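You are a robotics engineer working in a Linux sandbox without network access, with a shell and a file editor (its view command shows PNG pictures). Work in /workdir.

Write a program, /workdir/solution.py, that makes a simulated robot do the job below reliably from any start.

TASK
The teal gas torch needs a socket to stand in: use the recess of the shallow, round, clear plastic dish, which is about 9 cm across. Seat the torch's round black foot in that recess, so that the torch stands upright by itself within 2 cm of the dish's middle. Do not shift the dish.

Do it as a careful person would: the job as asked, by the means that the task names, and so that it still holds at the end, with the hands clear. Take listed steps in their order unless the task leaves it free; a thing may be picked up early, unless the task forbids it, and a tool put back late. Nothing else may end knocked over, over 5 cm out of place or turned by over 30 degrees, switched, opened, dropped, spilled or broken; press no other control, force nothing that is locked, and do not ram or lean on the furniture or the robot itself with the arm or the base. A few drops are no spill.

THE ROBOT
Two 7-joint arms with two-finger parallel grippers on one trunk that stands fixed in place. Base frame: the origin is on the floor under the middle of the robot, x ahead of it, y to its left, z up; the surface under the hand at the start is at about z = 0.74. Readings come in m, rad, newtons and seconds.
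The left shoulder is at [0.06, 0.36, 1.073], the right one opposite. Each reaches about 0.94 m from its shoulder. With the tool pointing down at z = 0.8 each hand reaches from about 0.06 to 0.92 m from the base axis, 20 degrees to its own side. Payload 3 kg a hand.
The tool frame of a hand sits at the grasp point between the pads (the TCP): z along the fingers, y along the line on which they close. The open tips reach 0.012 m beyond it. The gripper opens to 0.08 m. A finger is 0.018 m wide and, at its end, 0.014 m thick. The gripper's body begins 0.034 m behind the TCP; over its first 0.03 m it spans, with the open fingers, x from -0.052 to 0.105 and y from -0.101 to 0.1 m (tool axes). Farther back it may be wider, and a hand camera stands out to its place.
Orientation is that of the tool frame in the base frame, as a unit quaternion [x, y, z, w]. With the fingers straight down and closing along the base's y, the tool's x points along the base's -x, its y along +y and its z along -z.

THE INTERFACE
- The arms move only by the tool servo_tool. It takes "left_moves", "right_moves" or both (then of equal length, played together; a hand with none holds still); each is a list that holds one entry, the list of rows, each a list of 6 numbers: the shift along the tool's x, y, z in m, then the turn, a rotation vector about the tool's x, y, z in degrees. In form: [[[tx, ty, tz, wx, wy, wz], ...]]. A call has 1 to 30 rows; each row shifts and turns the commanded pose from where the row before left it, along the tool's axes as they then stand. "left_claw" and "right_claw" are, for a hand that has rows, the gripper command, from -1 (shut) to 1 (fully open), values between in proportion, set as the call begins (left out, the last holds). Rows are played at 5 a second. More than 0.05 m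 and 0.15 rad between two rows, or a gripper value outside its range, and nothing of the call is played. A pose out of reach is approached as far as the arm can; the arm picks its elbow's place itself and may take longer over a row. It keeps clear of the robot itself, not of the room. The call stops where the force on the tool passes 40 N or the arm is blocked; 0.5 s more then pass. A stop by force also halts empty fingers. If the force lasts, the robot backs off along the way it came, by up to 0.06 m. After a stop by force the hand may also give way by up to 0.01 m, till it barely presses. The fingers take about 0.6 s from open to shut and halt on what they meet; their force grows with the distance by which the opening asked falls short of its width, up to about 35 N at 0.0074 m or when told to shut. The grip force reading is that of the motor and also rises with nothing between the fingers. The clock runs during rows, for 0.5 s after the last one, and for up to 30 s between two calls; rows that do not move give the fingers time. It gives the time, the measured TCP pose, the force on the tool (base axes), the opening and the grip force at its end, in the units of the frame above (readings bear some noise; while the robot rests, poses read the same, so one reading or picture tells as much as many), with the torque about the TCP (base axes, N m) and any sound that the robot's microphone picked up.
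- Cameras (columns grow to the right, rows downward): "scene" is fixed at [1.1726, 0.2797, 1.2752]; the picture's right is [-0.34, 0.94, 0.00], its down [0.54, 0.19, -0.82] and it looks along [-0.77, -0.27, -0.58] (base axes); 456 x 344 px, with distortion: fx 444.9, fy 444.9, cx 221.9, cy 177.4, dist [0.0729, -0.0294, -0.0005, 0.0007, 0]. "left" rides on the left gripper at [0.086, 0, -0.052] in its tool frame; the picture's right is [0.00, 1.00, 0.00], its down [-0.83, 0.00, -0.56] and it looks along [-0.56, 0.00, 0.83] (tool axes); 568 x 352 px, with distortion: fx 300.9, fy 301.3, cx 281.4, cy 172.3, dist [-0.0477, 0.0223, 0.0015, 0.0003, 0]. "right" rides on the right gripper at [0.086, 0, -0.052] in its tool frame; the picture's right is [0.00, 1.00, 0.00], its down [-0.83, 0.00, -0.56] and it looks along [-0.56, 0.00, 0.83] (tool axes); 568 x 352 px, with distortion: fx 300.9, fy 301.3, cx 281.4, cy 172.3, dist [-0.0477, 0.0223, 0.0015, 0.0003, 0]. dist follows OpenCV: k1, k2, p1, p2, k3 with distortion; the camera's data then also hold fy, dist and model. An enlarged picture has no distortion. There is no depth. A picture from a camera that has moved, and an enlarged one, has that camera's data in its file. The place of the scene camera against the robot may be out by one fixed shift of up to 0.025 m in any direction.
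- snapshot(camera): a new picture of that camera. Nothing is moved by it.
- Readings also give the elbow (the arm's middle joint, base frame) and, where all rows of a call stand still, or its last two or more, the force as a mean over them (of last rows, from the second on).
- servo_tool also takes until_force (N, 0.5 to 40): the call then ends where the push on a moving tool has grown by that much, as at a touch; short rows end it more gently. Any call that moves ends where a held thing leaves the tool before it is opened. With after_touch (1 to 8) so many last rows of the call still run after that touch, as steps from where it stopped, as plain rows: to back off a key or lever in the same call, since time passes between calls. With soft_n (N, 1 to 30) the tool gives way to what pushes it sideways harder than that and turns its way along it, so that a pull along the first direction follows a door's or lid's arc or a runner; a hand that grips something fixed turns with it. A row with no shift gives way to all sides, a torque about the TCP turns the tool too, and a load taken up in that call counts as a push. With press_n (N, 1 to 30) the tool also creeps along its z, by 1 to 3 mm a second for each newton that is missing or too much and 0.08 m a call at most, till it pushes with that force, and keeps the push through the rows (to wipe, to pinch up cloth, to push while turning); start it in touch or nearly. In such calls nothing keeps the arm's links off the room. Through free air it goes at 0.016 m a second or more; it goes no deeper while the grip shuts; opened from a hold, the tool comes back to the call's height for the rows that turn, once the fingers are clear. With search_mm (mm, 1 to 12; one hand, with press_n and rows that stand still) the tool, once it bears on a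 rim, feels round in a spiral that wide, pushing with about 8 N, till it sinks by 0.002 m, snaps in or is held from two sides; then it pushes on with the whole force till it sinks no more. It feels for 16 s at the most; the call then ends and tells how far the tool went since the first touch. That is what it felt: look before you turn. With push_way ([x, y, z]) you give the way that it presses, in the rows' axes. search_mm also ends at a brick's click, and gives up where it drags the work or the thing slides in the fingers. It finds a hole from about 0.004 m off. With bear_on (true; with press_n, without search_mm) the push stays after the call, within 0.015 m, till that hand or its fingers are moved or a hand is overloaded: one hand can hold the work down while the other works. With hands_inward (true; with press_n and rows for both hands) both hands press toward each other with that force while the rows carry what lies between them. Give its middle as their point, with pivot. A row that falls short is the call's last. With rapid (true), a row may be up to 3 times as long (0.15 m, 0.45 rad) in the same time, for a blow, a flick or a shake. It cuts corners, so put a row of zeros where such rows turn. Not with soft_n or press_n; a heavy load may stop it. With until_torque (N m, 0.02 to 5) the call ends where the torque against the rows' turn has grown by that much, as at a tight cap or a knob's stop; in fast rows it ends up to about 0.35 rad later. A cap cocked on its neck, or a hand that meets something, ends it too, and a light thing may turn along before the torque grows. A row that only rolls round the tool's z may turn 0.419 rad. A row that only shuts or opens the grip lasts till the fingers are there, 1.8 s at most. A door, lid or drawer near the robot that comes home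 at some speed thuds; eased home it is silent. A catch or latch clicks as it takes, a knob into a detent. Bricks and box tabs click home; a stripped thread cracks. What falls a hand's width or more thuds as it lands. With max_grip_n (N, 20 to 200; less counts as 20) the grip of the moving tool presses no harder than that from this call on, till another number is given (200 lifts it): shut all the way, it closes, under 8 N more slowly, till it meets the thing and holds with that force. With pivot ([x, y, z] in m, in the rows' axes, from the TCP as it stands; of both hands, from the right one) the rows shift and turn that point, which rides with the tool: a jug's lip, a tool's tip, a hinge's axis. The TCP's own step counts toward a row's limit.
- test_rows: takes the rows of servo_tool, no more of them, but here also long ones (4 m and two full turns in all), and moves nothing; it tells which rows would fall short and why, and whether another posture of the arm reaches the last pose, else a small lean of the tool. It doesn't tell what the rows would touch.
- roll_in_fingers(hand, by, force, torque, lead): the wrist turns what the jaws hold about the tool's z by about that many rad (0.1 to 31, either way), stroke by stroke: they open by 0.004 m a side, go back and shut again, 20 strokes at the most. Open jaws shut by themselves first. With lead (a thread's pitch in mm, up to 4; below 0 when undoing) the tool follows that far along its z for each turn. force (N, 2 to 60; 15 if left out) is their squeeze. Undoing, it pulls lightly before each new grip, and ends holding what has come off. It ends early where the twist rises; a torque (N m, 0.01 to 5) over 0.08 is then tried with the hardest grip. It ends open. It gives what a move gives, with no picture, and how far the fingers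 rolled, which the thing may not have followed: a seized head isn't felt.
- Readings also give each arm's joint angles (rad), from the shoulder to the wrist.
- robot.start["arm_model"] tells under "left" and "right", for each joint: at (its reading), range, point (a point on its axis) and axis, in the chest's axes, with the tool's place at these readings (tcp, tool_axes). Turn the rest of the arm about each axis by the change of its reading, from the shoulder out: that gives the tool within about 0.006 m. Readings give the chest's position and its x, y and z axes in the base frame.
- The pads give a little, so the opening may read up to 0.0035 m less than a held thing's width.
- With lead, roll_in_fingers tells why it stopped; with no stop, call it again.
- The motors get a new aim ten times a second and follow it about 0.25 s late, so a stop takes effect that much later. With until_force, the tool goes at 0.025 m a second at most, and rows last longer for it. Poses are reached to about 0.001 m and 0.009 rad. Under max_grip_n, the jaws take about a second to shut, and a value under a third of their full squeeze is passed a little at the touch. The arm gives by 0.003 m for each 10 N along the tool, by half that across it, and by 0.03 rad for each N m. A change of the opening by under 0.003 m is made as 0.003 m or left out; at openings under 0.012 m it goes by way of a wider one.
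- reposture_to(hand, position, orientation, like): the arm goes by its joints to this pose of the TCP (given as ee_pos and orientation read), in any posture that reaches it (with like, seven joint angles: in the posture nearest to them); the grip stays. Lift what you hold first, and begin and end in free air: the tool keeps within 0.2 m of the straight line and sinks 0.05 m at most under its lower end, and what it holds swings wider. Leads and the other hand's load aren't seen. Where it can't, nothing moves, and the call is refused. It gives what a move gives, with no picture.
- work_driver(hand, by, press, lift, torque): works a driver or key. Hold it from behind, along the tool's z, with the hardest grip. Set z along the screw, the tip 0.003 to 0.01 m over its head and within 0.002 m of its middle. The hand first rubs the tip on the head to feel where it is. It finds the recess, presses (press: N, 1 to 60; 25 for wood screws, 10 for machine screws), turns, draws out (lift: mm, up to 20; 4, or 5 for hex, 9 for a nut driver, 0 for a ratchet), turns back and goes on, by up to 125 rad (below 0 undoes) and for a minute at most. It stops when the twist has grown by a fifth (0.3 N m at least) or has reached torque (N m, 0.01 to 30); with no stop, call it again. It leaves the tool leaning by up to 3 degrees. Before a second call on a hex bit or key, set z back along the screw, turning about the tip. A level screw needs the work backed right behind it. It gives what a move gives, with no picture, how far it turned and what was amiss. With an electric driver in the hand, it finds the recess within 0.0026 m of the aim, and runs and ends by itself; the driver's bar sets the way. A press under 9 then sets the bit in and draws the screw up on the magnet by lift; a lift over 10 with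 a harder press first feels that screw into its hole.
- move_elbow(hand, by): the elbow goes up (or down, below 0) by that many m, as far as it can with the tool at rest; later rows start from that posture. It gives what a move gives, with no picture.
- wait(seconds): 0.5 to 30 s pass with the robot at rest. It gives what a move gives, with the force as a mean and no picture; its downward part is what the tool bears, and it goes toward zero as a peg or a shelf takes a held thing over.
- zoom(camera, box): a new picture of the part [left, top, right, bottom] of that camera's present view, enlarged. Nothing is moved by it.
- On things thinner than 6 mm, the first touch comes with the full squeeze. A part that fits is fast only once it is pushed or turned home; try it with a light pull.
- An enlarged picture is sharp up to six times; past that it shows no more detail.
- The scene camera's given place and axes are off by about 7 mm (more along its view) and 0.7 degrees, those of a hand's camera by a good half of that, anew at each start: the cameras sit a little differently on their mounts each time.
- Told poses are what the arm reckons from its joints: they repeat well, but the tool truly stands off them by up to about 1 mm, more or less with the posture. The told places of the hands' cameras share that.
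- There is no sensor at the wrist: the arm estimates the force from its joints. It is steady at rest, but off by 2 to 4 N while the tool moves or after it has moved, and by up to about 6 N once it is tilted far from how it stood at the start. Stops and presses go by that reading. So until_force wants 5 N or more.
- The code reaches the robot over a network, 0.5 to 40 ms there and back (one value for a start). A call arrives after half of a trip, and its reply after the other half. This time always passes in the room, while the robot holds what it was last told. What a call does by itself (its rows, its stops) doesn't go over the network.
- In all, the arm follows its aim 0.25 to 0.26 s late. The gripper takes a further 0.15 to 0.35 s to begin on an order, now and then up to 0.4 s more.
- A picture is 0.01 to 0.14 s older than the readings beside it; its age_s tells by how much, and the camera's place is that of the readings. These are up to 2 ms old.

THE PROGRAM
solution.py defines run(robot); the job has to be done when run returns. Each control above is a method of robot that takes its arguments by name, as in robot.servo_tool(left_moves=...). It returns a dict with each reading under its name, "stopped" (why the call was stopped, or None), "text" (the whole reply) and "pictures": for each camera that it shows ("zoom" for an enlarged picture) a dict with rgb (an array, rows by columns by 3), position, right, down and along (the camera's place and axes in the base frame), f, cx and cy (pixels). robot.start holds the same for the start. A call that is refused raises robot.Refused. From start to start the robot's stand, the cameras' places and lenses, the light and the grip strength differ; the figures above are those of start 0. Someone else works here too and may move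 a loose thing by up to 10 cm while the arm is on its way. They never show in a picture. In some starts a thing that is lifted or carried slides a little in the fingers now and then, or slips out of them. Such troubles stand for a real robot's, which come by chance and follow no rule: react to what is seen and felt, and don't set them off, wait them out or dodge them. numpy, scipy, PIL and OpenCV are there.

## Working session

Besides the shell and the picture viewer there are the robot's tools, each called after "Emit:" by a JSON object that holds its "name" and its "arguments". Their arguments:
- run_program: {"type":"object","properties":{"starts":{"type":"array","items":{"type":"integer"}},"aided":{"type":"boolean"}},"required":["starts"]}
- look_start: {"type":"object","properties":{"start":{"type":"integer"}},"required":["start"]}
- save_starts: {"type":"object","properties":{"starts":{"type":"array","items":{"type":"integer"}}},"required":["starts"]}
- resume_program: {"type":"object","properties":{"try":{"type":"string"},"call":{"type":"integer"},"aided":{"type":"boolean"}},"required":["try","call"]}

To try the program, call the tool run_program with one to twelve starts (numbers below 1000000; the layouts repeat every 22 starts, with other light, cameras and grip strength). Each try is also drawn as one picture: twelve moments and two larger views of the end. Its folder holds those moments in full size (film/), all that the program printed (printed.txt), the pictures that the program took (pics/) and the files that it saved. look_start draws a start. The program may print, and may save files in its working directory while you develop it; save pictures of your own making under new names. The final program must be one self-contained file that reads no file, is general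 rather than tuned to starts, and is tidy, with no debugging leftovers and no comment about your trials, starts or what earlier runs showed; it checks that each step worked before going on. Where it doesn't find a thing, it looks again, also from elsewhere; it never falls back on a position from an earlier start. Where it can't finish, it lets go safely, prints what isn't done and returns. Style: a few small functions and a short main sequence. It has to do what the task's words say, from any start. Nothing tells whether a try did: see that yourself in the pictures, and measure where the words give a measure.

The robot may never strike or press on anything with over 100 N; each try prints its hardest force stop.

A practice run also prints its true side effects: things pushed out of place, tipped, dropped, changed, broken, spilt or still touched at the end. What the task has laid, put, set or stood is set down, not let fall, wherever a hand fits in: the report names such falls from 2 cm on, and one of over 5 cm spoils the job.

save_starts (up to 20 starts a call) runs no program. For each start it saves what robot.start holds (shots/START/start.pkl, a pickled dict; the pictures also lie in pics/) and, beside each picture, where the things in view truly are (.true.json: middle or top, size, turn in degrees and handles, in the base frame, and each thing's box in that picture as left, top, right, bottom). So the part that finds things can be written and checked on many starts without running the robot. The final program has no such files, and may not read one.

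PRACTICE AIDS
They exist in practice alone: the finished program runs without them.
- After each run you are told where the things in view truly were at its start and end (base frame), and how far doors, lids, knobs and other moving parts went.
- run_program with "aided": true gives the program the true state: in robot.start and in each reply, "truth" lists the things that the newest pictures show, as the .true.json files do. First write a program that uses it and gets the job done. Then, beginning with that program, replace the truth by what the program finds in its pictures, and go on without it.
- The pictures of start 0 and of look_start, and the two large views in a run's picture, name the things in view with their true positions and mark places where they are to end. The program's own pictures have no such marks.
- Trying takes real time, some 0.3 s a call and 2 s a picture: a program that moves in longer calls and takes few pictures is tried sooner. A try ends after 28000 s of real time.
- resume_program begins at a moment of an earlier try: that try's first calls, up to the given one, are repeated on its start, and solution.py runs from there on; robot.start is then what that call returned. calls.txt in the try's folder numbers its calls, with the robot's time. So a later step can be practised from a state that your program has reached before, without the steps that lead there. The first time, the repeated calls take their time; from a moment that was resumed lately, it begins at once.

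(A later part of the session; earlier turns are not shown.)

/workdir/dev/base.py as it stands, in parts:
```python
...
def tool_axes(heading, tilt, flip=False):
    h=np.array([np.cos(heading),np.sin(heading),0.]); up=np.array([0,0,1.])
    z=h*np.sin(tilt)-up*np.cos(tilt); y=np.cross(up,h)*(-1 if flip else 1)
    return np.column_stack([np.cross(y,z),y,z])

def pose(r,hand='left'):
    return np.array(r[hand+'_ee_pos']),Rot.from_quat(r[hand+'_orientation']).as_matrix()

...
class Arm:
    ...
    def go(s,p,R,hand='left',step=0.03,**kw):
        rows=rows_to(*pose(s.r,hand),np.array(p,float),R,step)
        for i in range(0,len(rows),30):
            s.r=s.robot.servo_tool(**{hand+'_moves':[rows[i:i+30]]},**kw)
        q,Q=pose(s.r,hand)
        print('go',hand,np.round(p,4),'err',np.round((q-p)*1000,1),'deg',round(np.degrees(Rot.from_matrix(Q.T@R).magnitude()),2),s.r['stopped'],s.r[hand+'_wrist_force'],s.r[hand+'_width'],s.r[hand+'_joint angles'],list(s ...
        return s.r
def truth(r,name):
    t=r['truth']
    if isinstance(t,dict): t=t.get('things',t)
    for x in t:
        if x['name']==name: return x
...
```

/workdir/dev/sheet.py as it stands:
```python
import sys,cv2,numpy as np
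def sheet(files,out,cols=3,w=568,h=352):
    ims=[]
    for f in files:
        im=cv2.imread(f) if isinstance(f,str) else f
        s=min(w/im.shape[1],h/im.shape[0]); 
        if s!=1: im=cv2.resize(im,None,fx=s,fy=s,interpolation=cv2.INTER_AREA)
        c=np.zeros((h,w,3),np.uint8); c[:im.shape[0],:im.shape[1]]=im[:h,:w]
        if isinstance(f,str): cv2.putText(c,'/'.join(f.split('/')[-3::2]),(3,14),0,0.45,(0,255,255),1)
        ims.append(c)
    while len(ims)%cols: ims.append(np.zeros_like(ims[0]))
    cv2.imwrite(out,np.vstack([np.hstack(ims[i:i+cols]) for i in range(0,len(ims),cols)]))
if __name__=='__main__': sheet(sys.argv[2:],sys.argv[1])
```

Emit:
{"name": "run_program", "arguments": {"starts": [1,2,3,4,5,6], "aided": true}}

```text
start 1: the program ran to its end; ended at 24 s after 29 calls; force stops 0; side effects: none; picture: runs/005_start1/film.png
truly, at the start (base frame, m): butane torch middle [0.794, -0.087, 0.818], turned -135.0 degrees; clear wire dish middle [0.87, 0.036, 0.754], turned -135.0 degrees; kitchen scale tare button middle [0.561, -0.144, 0.759], slid to -0.0 (shut 0.0, open 0.002); kitchen scale middle [0.661, -0.166, 0.749], turned -135.0 degrees; torch gas knob middle [0.783, -0.076, 0.901], turned to 0.0 degrees (shut 0.0, open 120.0); torch igniter key middle [0.765, -0.057, 0.871], slid to -0.0 (shut 0.0, open 0.005); desk lamp middle [0.884, -0.375, 0.968], turned -135.0 degrees; sooted clay tile middle [0.87, 0.036, 0.744], turned -45.0 degrees; end drawer middle [0.75, -0.168, 0.646], slid to 0.0 (shut 0.0, open 0.32); phone middle [0.992, 0.167, 0.794], turned -177.0 degrees; steel parts cup middle [0.926, -0.177, 0.758], turned -135.0 degrees; phone stand middle [0.992, 0.2, 0.77], turned -177.0 degrees
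truly, at the end (base frame, m): butane torch middle [0.884, 0.029, 0.83], turned -120.0 degrees; clear wire dish middle [0.87, 0.036, 0.754], turned -135.0 degrees; torch igniter key middle [0.848, 0.05, 0.883], slid to -0.0 (shut 0.0, open 0.005); torch gas knob middle [0.871, 0.036, 0.914], turned to 0.0 degrees (shut 0.0, open 120.0); sooted clay tile middle [0.87, 0.036, 0.744], turned -45.0 degrees; phone middle [0.992, 0.167, 0.794], turned -177.0 degrees; phone stand middle [0.992, 0.2, 0.77], turned -177.0 degrees; wire drawer middle [0.923, 0.007, 0.646], slid to 0.0 (shut 0.0, open 0.32); kitchen scale middle [0.661, -0.166, 0.749], turned -135.0 degrees; small plastic disc middle [0.99, 0.27, 0.742], turned -135.0 degrees; steel parts cup middle [0.926, -0.177, 0.758], turned -135.0 degrees; striped tissue pack middle [1.108, 0.037, 0.768]; kitchen scale tare button middle [0.561, -0.144, 0.759], slid to -0.0 (shut 0.0, open 0.002); balled tissue middle [1.081, 0.192, 0.749]; end drawer middle [0.75, -0.168, 0.646], slid to 0.0 (shut 0.0, open 0.32); brass shanked ball burr middle [1.055, 0.307, 0.742], turned -135.0 degrees
truly, parts that move: kitchen scale tare button slides from 0 (shut) to 2 (open) mm: -0 at the start, -0 to -0 on the way, -0 at the end; torch gas knob turns from 0 (shut) to 120 (open) degrees: 0 at the start, 0 to 0 on the way, 0 at the end; torch igniter key slides from 0 (shut) to 5 (open) mm: -0 at the start, -0 to -0 on the way, -0 at the end; end drawer slides from 0 (shut) to 320 (open) mm: 0 at the start, 0 to 0 on the way, 0 at the end; wire drawer slides from 0 (shut) to 320 (open) mm: 0 at the start, 0 to 0 on the way, 0 at the end; desk lamp switch slides from 0 (shut) to 2 (open) mm: -0 at the start, -0 to -0 on the way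, -0 at the end
go left [0.8696 0.0367 0.879 ] err [ 0.8 -0.1 14.3] deg 0.19 stopped in row 12 (left hand): the force on the tool changed by as much as was asked; the commanded pose now lies on the row's line, as far along as the tool got [-2.2, 1.4, 0.0] 0.0278 [0.286, 1.159, 0.175, 0.838, -0.112, 0.724, -0.138] []

start 2: the program ran to its end; ended at 25 s after 29 calls; force stops 0; side effects: none; picture: runs/005_start2/film.png
truly, at the start (base frame, m): butane torch middle [0.759, -0.052, 0.818], turned -135.0 degrees; clear wire dish middle [0.834, 0.071, 0.754], turned -135.0 degrees; kitchen scale tare button middle [0.526, -0.109, 0.759], slid to -0.0 (shut 0.0, open 0.002); kitchen scale middle [0.626, -0.131, 0.749], turned -135.0 degrees; torch gas knob middle [0.748, -0.041, 0.901], turned to 0.0 degrees (shut 0.0, open 120.0); torch igniter key middle [0.729, -0.022, 0.871], slid to -0.0 (shut 0.0, open 0.005); sooted clay tile middle [0.834, 0.071, 0.744], turned -45.0 degrees; phone middle [0.956, 0.202, 0.794], turned -177.0 degrees; desk lamp middle [0.849, -0.34, 0.968], turned -135.0 degrees; end drawer middle [0.714, -0.132, 0.646], slid to 0.0 (shut 0.0, open 0.32); phone stand middle [0.956, 0.235, 0.77], turned -177.0 degrees
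truly, at the end (base frame, m): butane torch middle [0.847, 0.063, 0.83], turned -120.0 degrees; clear wire dish middle [0.834, 0.071, 0.754], turned -135.0 degrees; torch igniter key middle [0.811, 0.084, 0.883], slid to -0.0 (shut 0.0, open 0.005); torch gas knob middle [0.834, 0.071, 0.914], turned to 0.0 degrees (shut 0.0, open 120.0); sooted clay tile middle [0.834, 0.071, 0.744], turned -45.0 degrees; phone middle [0.956, 0.202, 0.794], turned -177.0 degrees; phone stand middle [0.956, 0.235, 0.77], turned -177.0 degrees; kitchen scale middle [0.626, -0.131, 0.749], turned -135.0 degrees; wire drawer middle [0.888, 0.042, 0.646], slid to 0.0 (shut 0.0, open 0.32); small plastic disc middle [0.955, 0.305, 0.742], turned -135.0 degrees; steel parts cup middle [0.891, -0.141, 0.758], turned -135.0 degrees; striped tissue pack middle [1.072, 0.072, 0.768]; balled tissue middle [1.046, 0.227, 0.749]; kitchen scale tare button middle [0.526, -0.109, 0.759], slid to -0.0 (shut 0.0, open 0.002); end drawer middle [0.714, -0.132, 0.646], slid to 0.0 (shut 0.0, open 0.32); brass shanked ball burr middle [1.02, 0.342, 0.742], turned -135.0 degrees
truly, parts that move: kitchen scale tare button slides from 0 (shut) to 2 (open) mm: -0 at the start, -0 to -0 on the way, -0 at the end; torch gas knob turns from 0 (shut) to 120 (open) degrees: 0 at the start, 0 to 0 on the way, 0 at the end; torch igniter key slides from 0 (shut) to 5 (open) mm: -0 at the start, -0 to -0 on the way, -0 at the end; end drawer slides from 0 (shut) to 320 (open) mm: 0 at the start, 0 to 0 on the way, 0 at the end; wire drawer slides from 0 (shut) to 320 (open) mm: 0 at the start, 0 to 0 on the way, 0 at the end; desk lamp switch slides from 0 (shut) to 2 (open) mm: -0 at the start, -0 to -0 on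 the way, -0 at the end
go left [0.8335 0.0708 0.8784] err [-0.2  0.  15. ] deg 0.39 stopped in row 14 (left hand): the force on the tool changed by as much as was asked; the commanded pose now lies on the row's line, as far along as the tool got [-0.2, -1.2, -1.6] 0.0278 [0.229, 0.915, 0.168, 1.29, -0.086, 0.515, -0.161] []

start 3: the program ran to its end; ended at 25 s after 29 calls; force stops 0; side effects: none; picture: runs/005_start3/film.png
truly, at the start (base frame, m): butane torch middle [0.723, -0.016, 0.818], turned -135.0 degrees; clear wire dish middle [0.799, 0.106, 0.754], turned -135.0 degrees; torch gas knob middle [0.713, -0.006, 0.901], turned to 0.0 degrees (shut 0.0, open 120.0); torch igniter key middle [0.694, 0.013, 0.871], slid to -0.0 (shut 0.0, open 0.005); kitchen scale middle [0.59, -0.095, 0.749], turned -135.0 degrees; kitchen scale tare button middle [0.491, -0.073, 0.759], slid to -0.0 (shut 0.0, open 0.002); end drawer middle [0.679, -0.097, 0.646], slid to 0.0 (shut 0.0, open 0.32); desk lamp middle [0.814, -0.304, 0.968], turned -135.0 degrees; steel parts cup middle [0.856, -0.106, 0.758], turned -135.0 degrees; sooted clay tile middle [0.799, 0.106, 0.744], turned -45.0 degrees; desk lamp switch middle [0.832, -0.388, 0.762], slid to -0.0 (shut 0.0, open 0.002)
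truly, at the end (base frame, m): butane torch middle [0.813, 0.099, 0.83], turned -120.0 degrees; clear wire dish middle [0.799, 0.106, 0.754], turned -135.0 degrees; torch igniter key middle [0.777, 0.12, 0.883], slid to -0.0 (shut 0.0, open 0.005); torch gas knob middle [0.8, 0.107, 0.914], turned to 0.0 degrees (shut 0.0, open 120.0); sooted clay tile middle [0.799, 0.106, 0.744], turned -45.0 degrees; phone middle [0.921, 0.237, 0.794], turned -177.0 degrees; phone stand middle [0.921, 0.27, 0.77], turned -177.0 degrees; kitchen scale middle [0.59, -0.095, 0.749], turned -135.0 degrees; wire drawer middle [0.853, 0.077, 0.646], slid to 0.0 (shut 0.0, open 0.32); small plastic disc middle [0.92, 0.34, 0.742], turned -135.0 degrees; steel parts cup middle [0.856, -0.106, 0.758], turned -135.0 degrees; striped tissue pack middle [1.037, 0.108, 0.768]; balled tissue middle [1.011, 0.262, 0.749]; kitchen scale tare button middle [0.491, -0.073, 0.759], slid to -0.0 (shut 0.0, open 0.002); end drawer middle [0.679, -0.097, 0.646], slid to 0.0 (shut 0.0, open 0.32); brass shanked ball burr middle [0.984, 0.378, 0.742], turned -135.0 degrees
truly, parts that move: torch gas knob turns from 0 (shut) to 120 (open) degrees: 0 at the start, 0 to 0 on the way, 0 at the end; torch igniter key slides from 0 (shut) to 5 (open) mm: -0 at the start, -0 to -0 on the way, -0 at the end; kitchen scale tare button slides from 0 (shut) to 2 (open) mm: -0 at the start, -0 to -0 on the way, -0 at the end; end drawer slides from 0 (shut) to 320 (open) mm: 0 at the start, 0 to 0 on the way, 0 at the end; desk lamp switch slides from 0 (shut) to 2 (open) mm: -0 at the start, -0 to -0 on the way, -0 at the end; wire drawer slides from 0 (shut) to 320 (open) mm: 0 at the start, 0 to 0 on the way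, 0 at the end
go left [0.7996 0.1054 0.879 ] err [ 0.4  0.4 14.6] deg 0.13 stopped in row 13 (left hand): the force on the tool changed by as much as was asked; the commanded pose now lies on the row's line, as far along as the tool got [-0.1, -0.8, -1.0] 0.0281 [0.169, 0.773, 0.185, 1.548, -0.058, 0.405, -0.202] []

start 4: the program ran to its end; ended at 26 s after 29 calls; force stops 0; side effects: none; picture: runs/005_start4/film.png
truly, at the start (base frame, m): butane torch middle [0.794, -0.087, 0.818], turned -135.0 degrees; clear wire dish middle [0.87, 0.036, 0.754], turned -135.0 degrees; kitchen scale tare button middle [0.561, -0.144, 0.759], slid to -0.0 (shut 0.0, open 0.002); torch gas knob middle [0.783, -0.076, 0.901], turned to 0.0 degrees (shut 0.0, open 120.0); kitchen scale middle [0.661, -0.166, 0.749], turned -135.0 degrees; torch igniter key middle [0.765, -0.057, 0.871], slid to -0.0 (shut 0.0, open 0.005); sooted clay tile middle [0.87, 0.036, 0.744], turned -45.0 degrees; end drawer middle [0.75, -0.168, 0.646], slid to 0.0 (shut 0.0, open 0.32); phone middle [0.992, 0.167, 0.794], turned -177.0 degrees; desk lamp middle [0.884, -0.375, 0.968], turned -135.0 degrees; steel parts cup middle [0.926, -0.177, 0.758], turned -135.0 degrees; phone stand middle [0.992, 0.2, 0.77], turned -177.0 degrees
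truly, at the end (base frame, m): butane torch middle [0.882, 0.029, 0.83], turned -120.0 degrees; clear wire dish middle [0.87, 0.035, 0.754], turned -135.0 degrees; torch igniter key middle [0.846, 0.05, 0.883], slid to -0.0 (shut 0.0, open 0.005); torch gas knob middle [0.869, 0.037, 0.914], turned to 0.0 degrees (shut 0.0, open 120.0); sooted clay tile middle [0.87, 0.036, 0.744], turned -45.0 degrees; phone middle [0.992, 0.167, 0.794], turned -177.0 degrees; phone stand middle [0.992, 0.2, 0.77], turned -177.0 degrees; kitchen scale middle [0.661, -0.166, 0.749], turned -135.0 degrees; wire drawer middle [0.923, 0.007, 0.646], slid to 0.0 (shut 0.0, open 0.32); small plastic disc middle [0.99, 0.27, 0.742], turned -135.0 degrees; steel parts cup middle [0.926, -0.177, 0.758], turned -135.0 degrees; striped tissue pack middle [1.108, 0.037, 0.768]; kitchen scale tare button middle [0.561, -0.144, 0.759], slid to -0.0 (shut 0.0, open 0.002); balled tissue middle [1.081, 0.192, 0.749]; end drawer middle [0.75, -0.168, 0.646], slid to 0.0 (shut 0.0, open 0.32); brass shanked ball burr middle [1.055, 0.307, 0.742], turned -135.0 degrees
truly, parts that move: kitchen scale tare button slides from 0 (shut) to 2 (open) mm: -0 at the start, -0 to -0 on the way, -0 at the end; torch gas knob turns from 0 (shut) to 120 (open) degrees: 0 at the start, 0 to 0 on the way, 0 at the end; torch igniter key slides from 0 (shut) to 5 (open) mm: -0 at the start, -0 to -0 on the way, -0 at the end; end drawer slides from 0 (shut) to 320 (open) mm: 0 at the start, 0 to 0 on the way, 0 at the end; wire drawer slides from 0 (shut) to 320 (open) mm: 0 at the start, 0 to 0 on the way, 0 at the end; desk lamp switch slides from 0 (shut) to 2 (open) mm: -0 at the start, -0 to -0 on the way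, -0 at the end
go left [0.8695 0.0369 0.8792] err [ 0.5  0.4 14.7] deg 0.14 stopped in row 15 (left hand): the force on the tool changed by as much as was asked; the commanded pose now lies on the row's line, as far along as the tool got [-1.1, 0.0, 1.7] 0.0279 [0.283, 1.15, 0.176, 0.855, -0.119, 0.714, -0.127] []

start 5: the program ran to its end; ended at 24 s after 29 calls; force stops 0; side effects: wire dish was pushed out of place; phone stand was pushed out of place; white lid was pushed out of place; picture: runs/005_start5/film.png
truly, at the start (base frame, m): butane torch middle [0.759, -0.051, 0.818], turned -135.0 degrees; clear wire dish middle [0.834, 0.071, 0.754], turned -135.0 degrees; kitchen scale tare button middle [0.526, -0.109, 0.759], slid to -0.0 (shut 0.0, open 0.002); kitchen scale middle [0.626, -0.131, 0.749], turned -135.0 degrees; torch gas knob middle [0.748, -0.041, 0.901], turned to 0.0 degrees (shut 0.0, open 120.0); torch igniter key middle [0.729, -0.022, 0.871], slid to -0.0 (shut 0.0, open 0.005); end drawer middle [0.714, -0.132, 0.646], slid to 0.0 (shut 0.0, open 0.32)
truly, at the end (base frame, m): butane torch middle [0.893, 0.131, 0.818], turned -120.0 degrees; clear wire dish middle [0.925, 0.203, 0.746], turned -140.0 degrees; torch gas knob middle [0.88, 0.138, 0.901], turned to 0.0 degrees (shut 0.0, open 120.0); torch igniter key middle [0.857, 0.152, 0.871], slid to -0.0 (shut 0.0, open 0.005); phone middle [0.988, 0.246, 0.793], turned 168.0 degrees; phone stand middle [0.997, 0.276, 0.77], turned 168.0 degrees; small plastic disc middle [0.964, 0.345, 0.741], turned -89.0 degrees; sooted clay tile middle [0.834, 0.071, 0.744], turned -45.0 degrees; balled tissue middle [1.046, 0.227, 0.749]; brass shanked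 ball burr middle [1.02, 0.343, 0.742], turned -135.0 degrees; brass sheet middle [1.067, 0.289, 0.74], turned -135.0 degrees; red wire coil middle [1.077, 0.282, 0.759], turned -135.0 degrees; rusty chasing punch middle [1.062, 0.364, 0.746], turned -135.0 degrees; fine copper wire middle [1.065, 0.36, 0.74], turned -135.0 degrees; fine copper wire middle [1.069, 0.361, 0.74], turned -135.0 degrees; brass sheet middle [1.095, 0.274, 0.74], turned -135.0 degrees
truly, parts that move: kitchen scale tare button slides from 0 (shut) to 2 (open) mm: -0 at the start, -0 to -0 on the way, -0 at the end; torch gas knob turns from 0 (shut) to 120 (open) degrees: 0 at the start, 0 to 0 on the way, 0 at the end; torch igniter key slides from 0 (shut) to 5 (open) mm: -0 at the start, -0 to -0 on the way, -0 at the end; end drawer slides from 0 (shut) to 320 (open) mm: 0 at the start, 0 to 0 on the way, 0 at the end; wire drawer slides from 0 (shut) to 320 (open) mm: 0 at the start, 0 to 0 on the way, 0 at the end; desk lamp switch slides from 0 (shut) to 2 (open) mm: -0 at the start, -0 to -0 on the way, -0 at the end
go left [0.8804 0.1382 0.877 ] err [ 0.2 -0.3 26.2] deg 0.25 stopped in row 8 (left hand): the force on the tool changed by as much as was asked; the commanded pose now lies on the row's line, as far along as the tool got [-0.8, -1.5, -1.7] 0.0277 [0.134, 1.011, 0.187, 1.087, -0.04, 0.634, -0.291] []

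start 6: the program ran to its end; ended at 25 s after 29 calls; force stops 0; side effects: none; picture: runs/005_start6/film.png
truly, at the start (base frame, m): butane torch middle [0.723, -0.016, 0.818], turned -135.0 degrees; clear wire dish middle [0.799, 0.106, 0.754], turned -135.0 degrees; kitchen scale tare button middle [0.491, -0.074, 0.759], slid to -0.0 (shut 0.0, open 0.002); kitchen scale middle [0.59, -0.095, 0.749], turned -135.0 degrees; torch gas knob middle [0.713, -0.006, 0.901], turned to 0.0 degrees (shut 0.0, open 120.0); torch igniter key middle [0.694, 0.013, 0.871], slid to -0.0 (shut 0.0, open 0.005); end drawer middle [0.679, -0.097, 0.646], slid to 0.0 (shut 0.0, open 0.32); desk lamp middle [0.814, -0.305, 0.968], turned -135.0 degrees; steel parts cup middle [0.856, -0.106, 0.758], turned -135.0 degrees; sooted clay tile middle [0.799, 0.106, 0.744], turned -45.0 degrees
truly, at the end (base frame, m): butane torch middle [0.811, 0.098, 0.83], turned -120.0 degrees; clear wire dish middle [0.799, 0.106, 0.754], turned -135.0 degrees; torch igniter key middle [0.775, 0.119, 0.883], slid to -0.0 (shut 0.0, open 0.005); torch gas knob middle [0.798, 0.105, 0.914], turned to 0.0 degrees (shut 0.0, open 120.0); sooted clay tile middle [0.799, 0.106, 0.744], turned -45.0 degrees; phone middle [0.921, 0.237, 0.794], turned -177.0 degrees; phone stand middle [0.921, 0.27, 0.77], turned -177.0 degrees; kitchen scale middle [0.59, -0.095, 0.749], turned -135.0 degrees; wire drawer middle [0.853, 0.077, 0.646], slid to 0.0 (shut 0.0, open 0.32); small plastic disc middle [0.92, 0.34, 0.742], turned -135.0 degrees; steel parts cup middle [0.856, -0.106, 0.758], turned -135.0 degrees; striped tissue pack middle [1.037, 0.108, 0.768]; balled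 tissue middle [1.011, 0.262, 0.749]; kitchen scale tare button middle [0.491, -0.074, 0.759], slid to -0.0 (shut 0.0, open 0.002); end drawer middle [0.679, -0.097, 0.646], slid to 0.0 (shut 0.0, open 0.32); brass shanked ball burr middle [0.984, 0.378, 0.742], turned -135.0 degrees
truly, parts that move: kitchen scale tare button slides from 0 (shut) to 2 (open) mm: -0 at the start, -0 to -0 on the way, -0 at the end; torch gas knob turns from 0 (shut) to 120 (open) degrees: 0 at the start, 0 to 0 on the way, 0 at the end; torch igniter key slides from 0 (shut) to 5 (open) mm: -0 at the start, -0 to -0 on the way, -0 at the end; end drawer slides from 0 (shut) to 320 (open) mm: 0 at the start, 0 to 0 on the way, 0 at the end; wire drawer slides from 0 (shut) to 320 (open) mm: 0 at the start, 0 to 0 on the way, 0 at the end; desk lamp switch slides from 0 (shut) to 2 (open) mm: -0 at the start, -0 to -0 on the way, -0 at the end
go left [0.7991 0.1056 0.8779] err [-0.7 -0.1 15.1] deg 0.07 stopped in row 13 (left hand): the force on the tool changed by as much as was asked; the commanded pose now lies on the row's line, as far along as the tool got [-3.3, -0.5, 0.1] 0.0278 [0.171, 0.77, 0.182, 1.559, -0.059, 0.396, -0.195] []
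```

```bash
cd /workdir; cat runs/005_start1/out.txt; echo; cat runs/005_start5/out.txt; python3 - <<'E'
import pickle,cv2,sys
sys.path.insert(0,'dev')
from sheet import sheet
L=pickle.load(open('runs/005_start5/log.pkl','rb'))
ims=[]
for l in L:
    if l['tag'] in('survey','dish','torch','pre','shut','lift','over','over_s','down'):
        im=l['pic']['rgb'][:,:,::-1].copy(); cv2.putText(im,l['tag'],(3,14),0,0.5,(0,255,255),1); ims.append(im)
sheet(ims[:9],'dev/s.png')
E
```

```text
survey K[0.783, -0.076, 0.901] y-135.0 t0 f0.74 D[0.87, 0.036, 0.754] w0.08 F[-0.9, 0.5, 1.9]
dish K[0.783, -0.076, 0.901] y-135.0 t0 f0.74 D[0.87, 0.036, 0.754] w0.08 F[-3.2, -0.7, 3.0]
torch K[0.783, -0.076, 0.901] y-135.0 t0 f0.74 D[0.87, 0.036, 0.754] w0.08 F[-0.1, -0.4, -0.4]
pre K[0.783, -0.076, 0.901] y-135.0 t0 f0.74 D[0.87, 0.036, 0.754] w0.08 F[-2.5, 1.3, 2.0]
at K[0.783, -0.076, 0.901] y-135.0 t0 f0.74 D[0.87, 0.036, 0.754] w0.08 F[-1.8, -0.1, 1.0]
shut K[0.784, -0.076, 0.901] y-135.0 t0 f0.74 D[0.87, 0.036, 0.754] w0.0278 F[-2.5, 0.0, 1.0]
lift K[0.783, -0.076, 0.933] y-135.0 t0 f0.772 D[0.87, 0.036, 0.754] w0.0278 F[-1.7, 0.0, -0.8]
over K[0.87, 0.037, 0.935] y-120.0 t0 f0.773 D[0.87, 0.036, 0.754] w0.0278 F[-2.0, 0.4, -2.7]
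over_s K[0.87, 0.036, 0.935] y-120.0 t0 f0.773 D[0.87, 0.036, 0.754] w0.0278 F[-2.0, 0.4, -2.7]
down K[0.871, 0.036, 0.914] y-120.0 t0 f0.753 D[0.87, 0.036, 0.754] w0.0278 F[-2.2, 1.4, 0.0]
open K[0.871, 0.036, 0.914] y-120.0 t0 f0.752 D[0.87, 0.036, 0.754] w0.0797 F[-1.3, 0.3, 1.4]
back K[0.871, 0.036, 0.914] y-120.0 t0 f0.752 D[0.87, 0.036, 0.754] w0.0797 F[-0.7, 0.8, 2.2]
end K[0.871, 0.036, 0.914] y-120.0 t0 f0.752 D[0.87, 0.036, 0.754] w0.0797 F[-0.9, -0.3, 1.1]

survey K[0.748, -0.041, 0.901] y-135.0 t0 f0.74 D[0.834, 0.071, 0.754] w0.0799 F[-0.9, -0.6, 0.1]
dish K[0.748, -0.041, 0.901] y-135.0 t0 f0.74 D[0.834, 0.071, 0.754] w0.0799 F[-1.3, -1.2, 0.4]
torch K[0.748, -0.041, 0.901] y-135.0 t0 f0.74 D[0.834, 0.071, 0.754] w0.0799 F[-0.8, -1.1, 0.8]
pre K[0.748, -0.041, 0.901] y-135.0 t0 f0.74 D[0.834, 0.071, 0.754] w0.0799 F[-0.8, -1.6, 0.1]
at K[0.748, -0.041, 0.901] y-135.0 t0 f0.74 D[0.834, 0.071, 0.754] w0.0799 F[-1.6, -0.8, 0.0]
shut K[0.748, -0.041, 0.901] y-135.0 t0 f0.74 D[0.834, 0.071, 0.754] w0.0281 F[-1.4, -0.4, 0.2]
lift K[0.748, -0.04, 0.911] y-135.0 t1 f0.749 D[0.834, 0.071, 0.754] w0.0277 F[-0.8, -2.2, -1.8]
over K[0.834, 0.071, 0.91] y-120.0 t0 f0.749 D[0.88, 0.138, 0.746] w0.0277 F[-1.0, -2.4, -2.4]
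over_s K[0.834, 0.071, 0.91] y-120.0 t0 f0.749 D[0.88, 0.138, 0.746] w0.0277 F[-1.0, -2.4, -2.4]
down K[0.88, 0.138, 0.901] y-120.0 t0 f0.74 D[0.925, 0.203, 0.746] w0.0277 F[-0.8, -1.5, -1.7]
open K[0.88, 0.138, 0.901] y-120.0 t0 f0.74 D[0.925, 0.203, 0.746] w0.0795 F[-0.4, -1.7, 0.6]
back K[0.88, 0.138, 0.901] y-120.0 t0 f0.74 D[0.925, 0.203, 0.746] w0.0795 F[-1.0, -1.9, 0.1]
end K[0.88, 0.138, 0.901] y-120.0 t0 f0.74 D[0.925, 0.203, 0.746] w0.0795 F[-0.2, -1.1, 0.9]
```

View /workdir/dev/s.png

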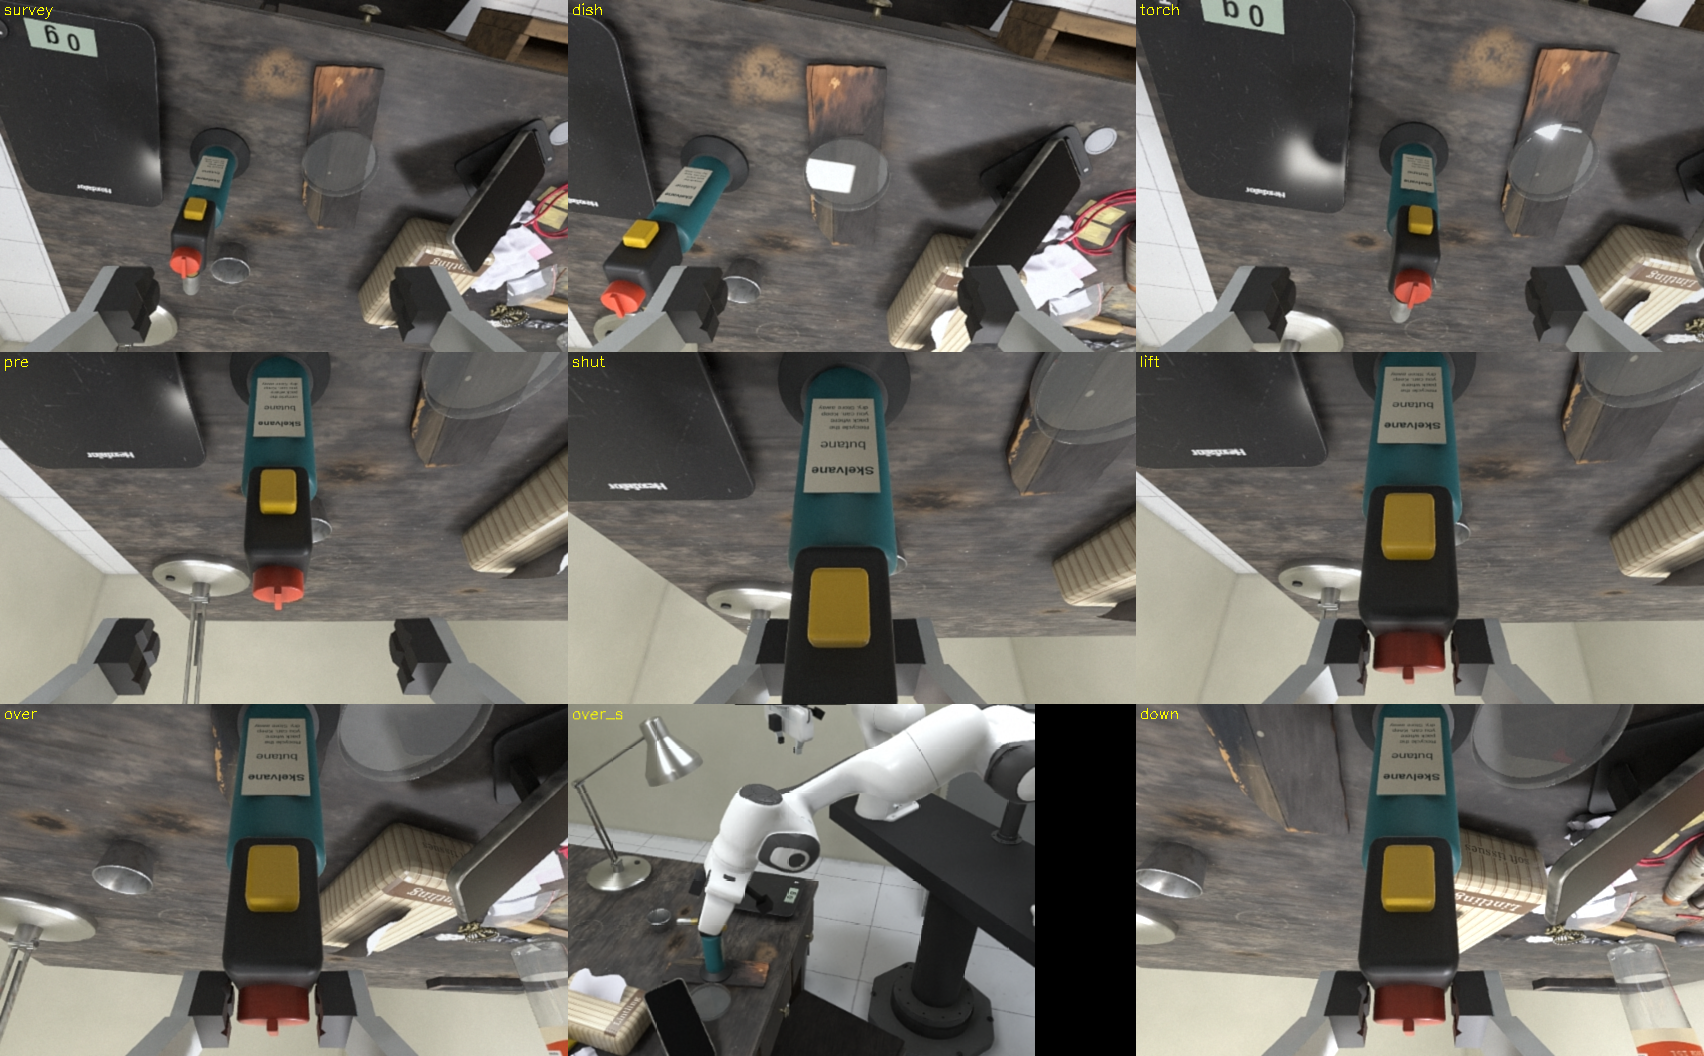

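```bash
cd /workdir; sed -i "s/^        print('go'/        if s.r['stopped'] or np.linalg.norm(q-p)>0.003: print('go'/" dev/base.py; cat dev/base.py > solution.py; cat >> solution.py <<'E'
def run(robot):
    a=Arm(robot); D=np.radians
    out=[]
    def log(tag):
        r=a.r
        k=truth(r,'torch gas knob'); t=truth(r,'butane torch'); p=pose(r)[0]
        out.append(f"{tag} t{r['clock']} z{p[2]:.3f} rel{np.round((np.array(k['centre'])-p)*1000)} y{t['yaw']} t{t['tilt']} f{t['foot_top_z'][0]} w{r['left_width']} g{r['left_grasp_force']} F{r['left_wrist_force']} {r['stopped']} {[l for l in r['text'].splitlines() if 'sound' in l or 'hear' in l]}")
    k=np.array(truth(robot.start,'torch gas knob')['centre'])
    a.go([0.42,-0.33,1.05],tool_axes(0,0),'right')
    hd=D(-45); R=tool_axes(hd,D(25)); g=np.array([k[0],k[1],0.881])
    a.go(g+[0,0,0.1],R); a.go(g-0.06*R[:,2],R); a.r=robot.snapshot(camera='left') | {k:v for k,v in a.r.items() if k not in('truth','pictures')}; log('pre')
    k=np.array(truth(a.r,'torch gas knob')['centre']); g=np.array([k[0],k[1],0.881])
    a.go(g-0.06*R[:,2],R);a.go(g,R,step=0.015)
    a.r=robot.servo_tool(left_moves=[[[0]*6]*5],left_claw=-1); log('shut')
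    for i in range(1,9):
        a.go(g+[0,0,0.008*i],R); log('up')
    for i in range(1,7):
        a.go(g+[0.012*i,0.016*i,0.064],R); log('side')
    for i in range(5,-1,-1):
        a.go(g+[0.012*i,0.016*i,0.064],R); log('back')
    open('out.txt','w').write('\n'.join(out)+'\n')
E
```

```text
(no output)
```

Emit:
{"name": "run_program", "arguments": {"starts": [5], "aided": true}}

```text
start 5: the program ran to its end; ended at 25 s after 27 calls; force stops 0; side effects: torch is still touched; picture: runs/006_start5/film.png
truly, at the start (base frame, m): butane torch middle [0.759, -0.051, 0.818], turned -135.0 degrees; clear wire dish middle [0.834, 0.071, 0.754], turned -135.0 degrees; kitchen scale tare button middle [0.526, -0.109, 0.759], slid to -0.0 (shut 0.0, open 0.002); kitchen scale middle [0.626, -0.131, 0.749], turned -135.0 degrees; torch gas knob middle [0.748, -0.041, 0.901], turned to 0.0 degrees (shut 0.0, open 120.0); torch igniter key middle [0.729, -0.022, 0.871], slid to -0.0 (shut 0.0, open 0.005); end drawer middle [0.714, -0.132, 0.646], slid to 0.0 (shut 0.0, open 0.32)
truly, at the end (base frame, m): butane torch middle [0.759, -0.052, 0.881], turned -135.0 degrees; clear wire dish middle [0.834, 0.071, 0.754], turned -135.0 degrees; torch gas knob middle [0.748, -0.041, 0.965], turned to 0.0 degrees (shut 0.0, open 120.0); torch igniter key middle [0.729, -0.022, 0.934], slid to -0.0 (shut 0.0, open 0.005); sooted clay tile middle [0.834, 0.071, 0.744], turned -45.0 degrees; kitchen scale middle [0.626, -0.131, 0.749], turned -135.0 degrees; steel parts cup middle [0.891, -0.141, 0.758], turned -135.0 degrees; kitchen scale tare button middle [0.526, -0.109, 0.759], slid to -0.0 (shut 0.0, open 0.002); end drawer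 middle [0.714, -0.132, 0.646], slid to 0.0 (shut 0.0, open 0.32); wire drawer middle [0.888, 0.042, 0.646], slid to 0.0 (shut 0.0, open 0.32); phone middle [0.956, 0.202, 0.794], turned -177.0 degrees; desk lamp middle [0.849, -0.34, 0.968], turned -135.0 degrees; striped tissue pack middle [1.072, 0.072, 0.768]; phone stand middle [0.956, 0.235, 0.77], turned -177.0 degrees; desk lamp switch middle [0.867, -0.424, 0.762], slid to -0.0 (shut 0.0, open 0.002); balled tissue middle [1.046, 0.227, 0.749]
truly, parts that move: kitchen scale tare button slides from 0 (shut) to 2 (open) mm: -0 at the start, -0 to -0 on the way, -0 at the end; torch gas knob turns from 0 (shut) to 120 (open) degrees: 0 at the start, 0 to 0 on the way, 0 at the end; torch igniter key slides from 0 (shut) to 5 (open) mm: -0 at the start, -0 to -0 on the way, -0 at the end; end drawer slides from 0 (shut) to 320 (open) mm: 0 at the start, 0 to 0 on the way, 0 at the end; wire drawer slides from 0 (shut) to 320 (open) mm: 0 at the start, 0 to 0 on the way, 0 at the end; desk lamp switch slides from 0 (shut) to 2 (open) mm: -0 at the start, -0 to -0 on the way, -0 at the end
```

```bash
cd /workdir; cat $(ls -d runs/*_start5 | tail -1)/out.txt
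```

```text
pre t5.3 z0.935 rel[ 18. -19. -34.] y-135.0 t0 f0.74 w0.0799 g0.1 F[-2.1, -1.6, -0.9] None []
shut t9.7 z0.881 rel[ 0.  0. 20.] y-135.0 t0 f0.74 w0.0281 g31.6 F[-0.5, -1.9, 0.7] None []
up t10.5 z0.888 rel[ 0. -0. 20.] y-135.0 t0 f0.747 w0.0281 g32.0 F[-0.2, -1.6, -1.9] None []
up t11.2 z0.897 rel[ 0. -1. 20.] y-135.0 t0 f0.756 w0.0281 g32.1 F[-0.8, -1.5, -2.6] None []
up t12.1 z0.905 rel[ 1. -1. 20.] y-135.0 t0 f0.764 w0.0281 g31.7 F[-1.3, -2.9, -2.4] None []
up t12.8 z0.913 rel[ 0.  0. 19.] y-135.0 t0 f0.771 w0.0281 g32.2 F[-0.4, -2.2, -1.3] None []
up t13.4 z0.921 rel[-0. -0. 20.] y-135.0 t0 f0.779 w0.0281 g32.2 F[0.0, -1.8, -1.8] None []
up t14.2 z0.928 rel[ 0. -0. 20.] y-135.0 t0 f0.786 w0.0281 g31.7 F[-0.2, -1.6, -2.9] None []
up t14.9 z0.938 rel[ 0. -1. 20.] y-135.0 t0 f0.796 w0.0281 g32.2 F[-0.3, -1.2, -1.9] None []
up t15.6 z0.945 rel[ 1. -0. 20.] y-135.0 t0 f0.803 w0.0281 g32.0 F[-0.5, -1.3, -2.6] None []
side t16.4 z0.946 rel[ 0.  0. 19.] y-135.0 t0 f0.804 w0.0281 g31.9 F[-0.8, -0.6, -1.7] None []
side t17.3 z0.945 rel[ 1. -0. 20.] y-135.0 t0 f0.803 w0.0281 g31.6 F[-0.4, -1.5, -1.7] None []
side t18.1 z0.945 rel[ 1. -0. 19.] y-135.0 t0 f0.803 w0.0281 g32.0 F[-0.5, -1.6, -2.0] None []
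side t19.0 z0.945 rel[ 0.  0. 20.] y-135.0 t0 f0.804 w0.0281 g32.2 F[-0.4, -1.2, -1.6] None []
side t19.7 z0.945 rel[-0. -0. 20.] y-135.0 t0 f0.803 w0.0281 g32.1 F[-1.2, -2.2, -1.4] None []
side t20.5 z0.945 rel[ 0.  0. 19.] y-135.0 t0 f0.803 w0.0281 g31.8 F[-1.5, -1.3, -1.7] None []
back t21.4 z0.945 rel[ 1.  0. 19.] y-135.0 t0 f0.803 w0.0281 g31.9 F[0.0, -1.6, -1.2] None []
back t22.2 z0.945 rel[ 0. -0. 20.] y-135.0 t0 f0.803 w0.0281 g32.3 F[-1.1, -2.1, -1.9] None []
back t23.0 z0.945 rel[ 0.  0. 20.] y-135.0 t0 f0.804 w0.0281 g32.2 F[-1.0, -1.2, -2.1] None []
back t23.7 z0.945 rel[ 1. -0. 20.] y-135.0 t0 f0.803 w0.0281 g31.9 F[-0.7, -1.6, -1.3] None []
back t24.6 z0.945 rel[-0. -1. 20.] y-135.0 t0 f0.804 w0.0281 g32.1 F[-0.9, -1.1, -2.4] None []
back t25.5 z0.945 rel[ 0.  0. 20.] y-135.0 t0 f0.803 w0.0281 g32.4 F[-1.0, -1.2, -1.4] None []
```

```bash
cd /workdir; cat dev/base.py | sed "s/^        if s.r\['stopped'\] or.*$/        pass/" > solution.py; cat >> solution.py <<'E'
def run(robot):
    a=Arm(robot); D=np.radians
    out=[]; last=[None]
    def log(tag,force=False):
        r=a.r
        k=truth(r,'torch gas knob'); t=truth(r,'butane torch'); p=pose(r)[0]; d=truth(r,'clear wire dish')
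        rel=(np.array(k['centre'])-p)*1000
        if force or (last[0] is not None and np.linalg.norm(rel-last[0])>2.5) or r['stopped']:
            out.append(f"{tag} t{r['clock']} z{p[2]:.3f} rel{np.round(rel)} K{k['centre']} D{d and d['centre']} y{t['yaw']} t{t['tilt']} f{t['foot_top_z'][0]} w{r['left_width']} g{r['left_grasp_force']} F{r['left_wrist_force']} {str(r['stopped'])[:90]} {r['text'].splitlines()[-1][:60] if 'chest' not in r['text'].splitlines()[-1] else ''}")
        last[0]=rel
        return t
    k=np.array(truth(robot.start,'torch gas knob')['centre'])
    a.go([0.42,-0.33,1.05],tool_axes(0,0),'right')
    hd=D(-45); R=tool_axes(hd,D(25)); g=np.array([k[0],k[1],0.881])
    a.go(g+[0,0,0.1],R); a.go(g-0.06*R[:,2],R); a.r=robot.snapshot(camera='left') | {k:v for k,v in a.r.items() if k not in('truth','pictures')}; log('pre',True)
    for c in range(5):
        t=truth(a.r,'butane torch')
        if t['tilt']>3: break
        k=np.array(truth(a.r,'torch gas knob')['centre']); g=k-[0,0,0.02]; R=tool_axes(D(t['yaw']+90),D(25))
        a.go(g-0.06*R[:,2],R);a.go(g,R,step=0.015)
        a.r=robot.servo_tool(left_moves=[[[0]*6]*5],left_claw=-1); log('shut%d'%c,True)
        for h in (0.015,0.03,0.055):
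            a.go(g+[0,0,h],R,step=0.01); log('up')
        for i in [1,2,3,2,1,0]:
            a.go(g+[0.02*i,-0.015*i,0.055],R,step=0.015); log('side%d'%i)
        a.go(g,R,step=0.005,until_force=6); 
        a.r=robot.servo_tool(left_moves=[[[0]*6]*5],left_claw=1); last[0]=None; log('open')
        a.go(pose(a.r)[0]-0.06*R[:,2],R)
    open('out.txt','w').write('\n'.join(out)+'\n')
E
```

```text
(no output)
```

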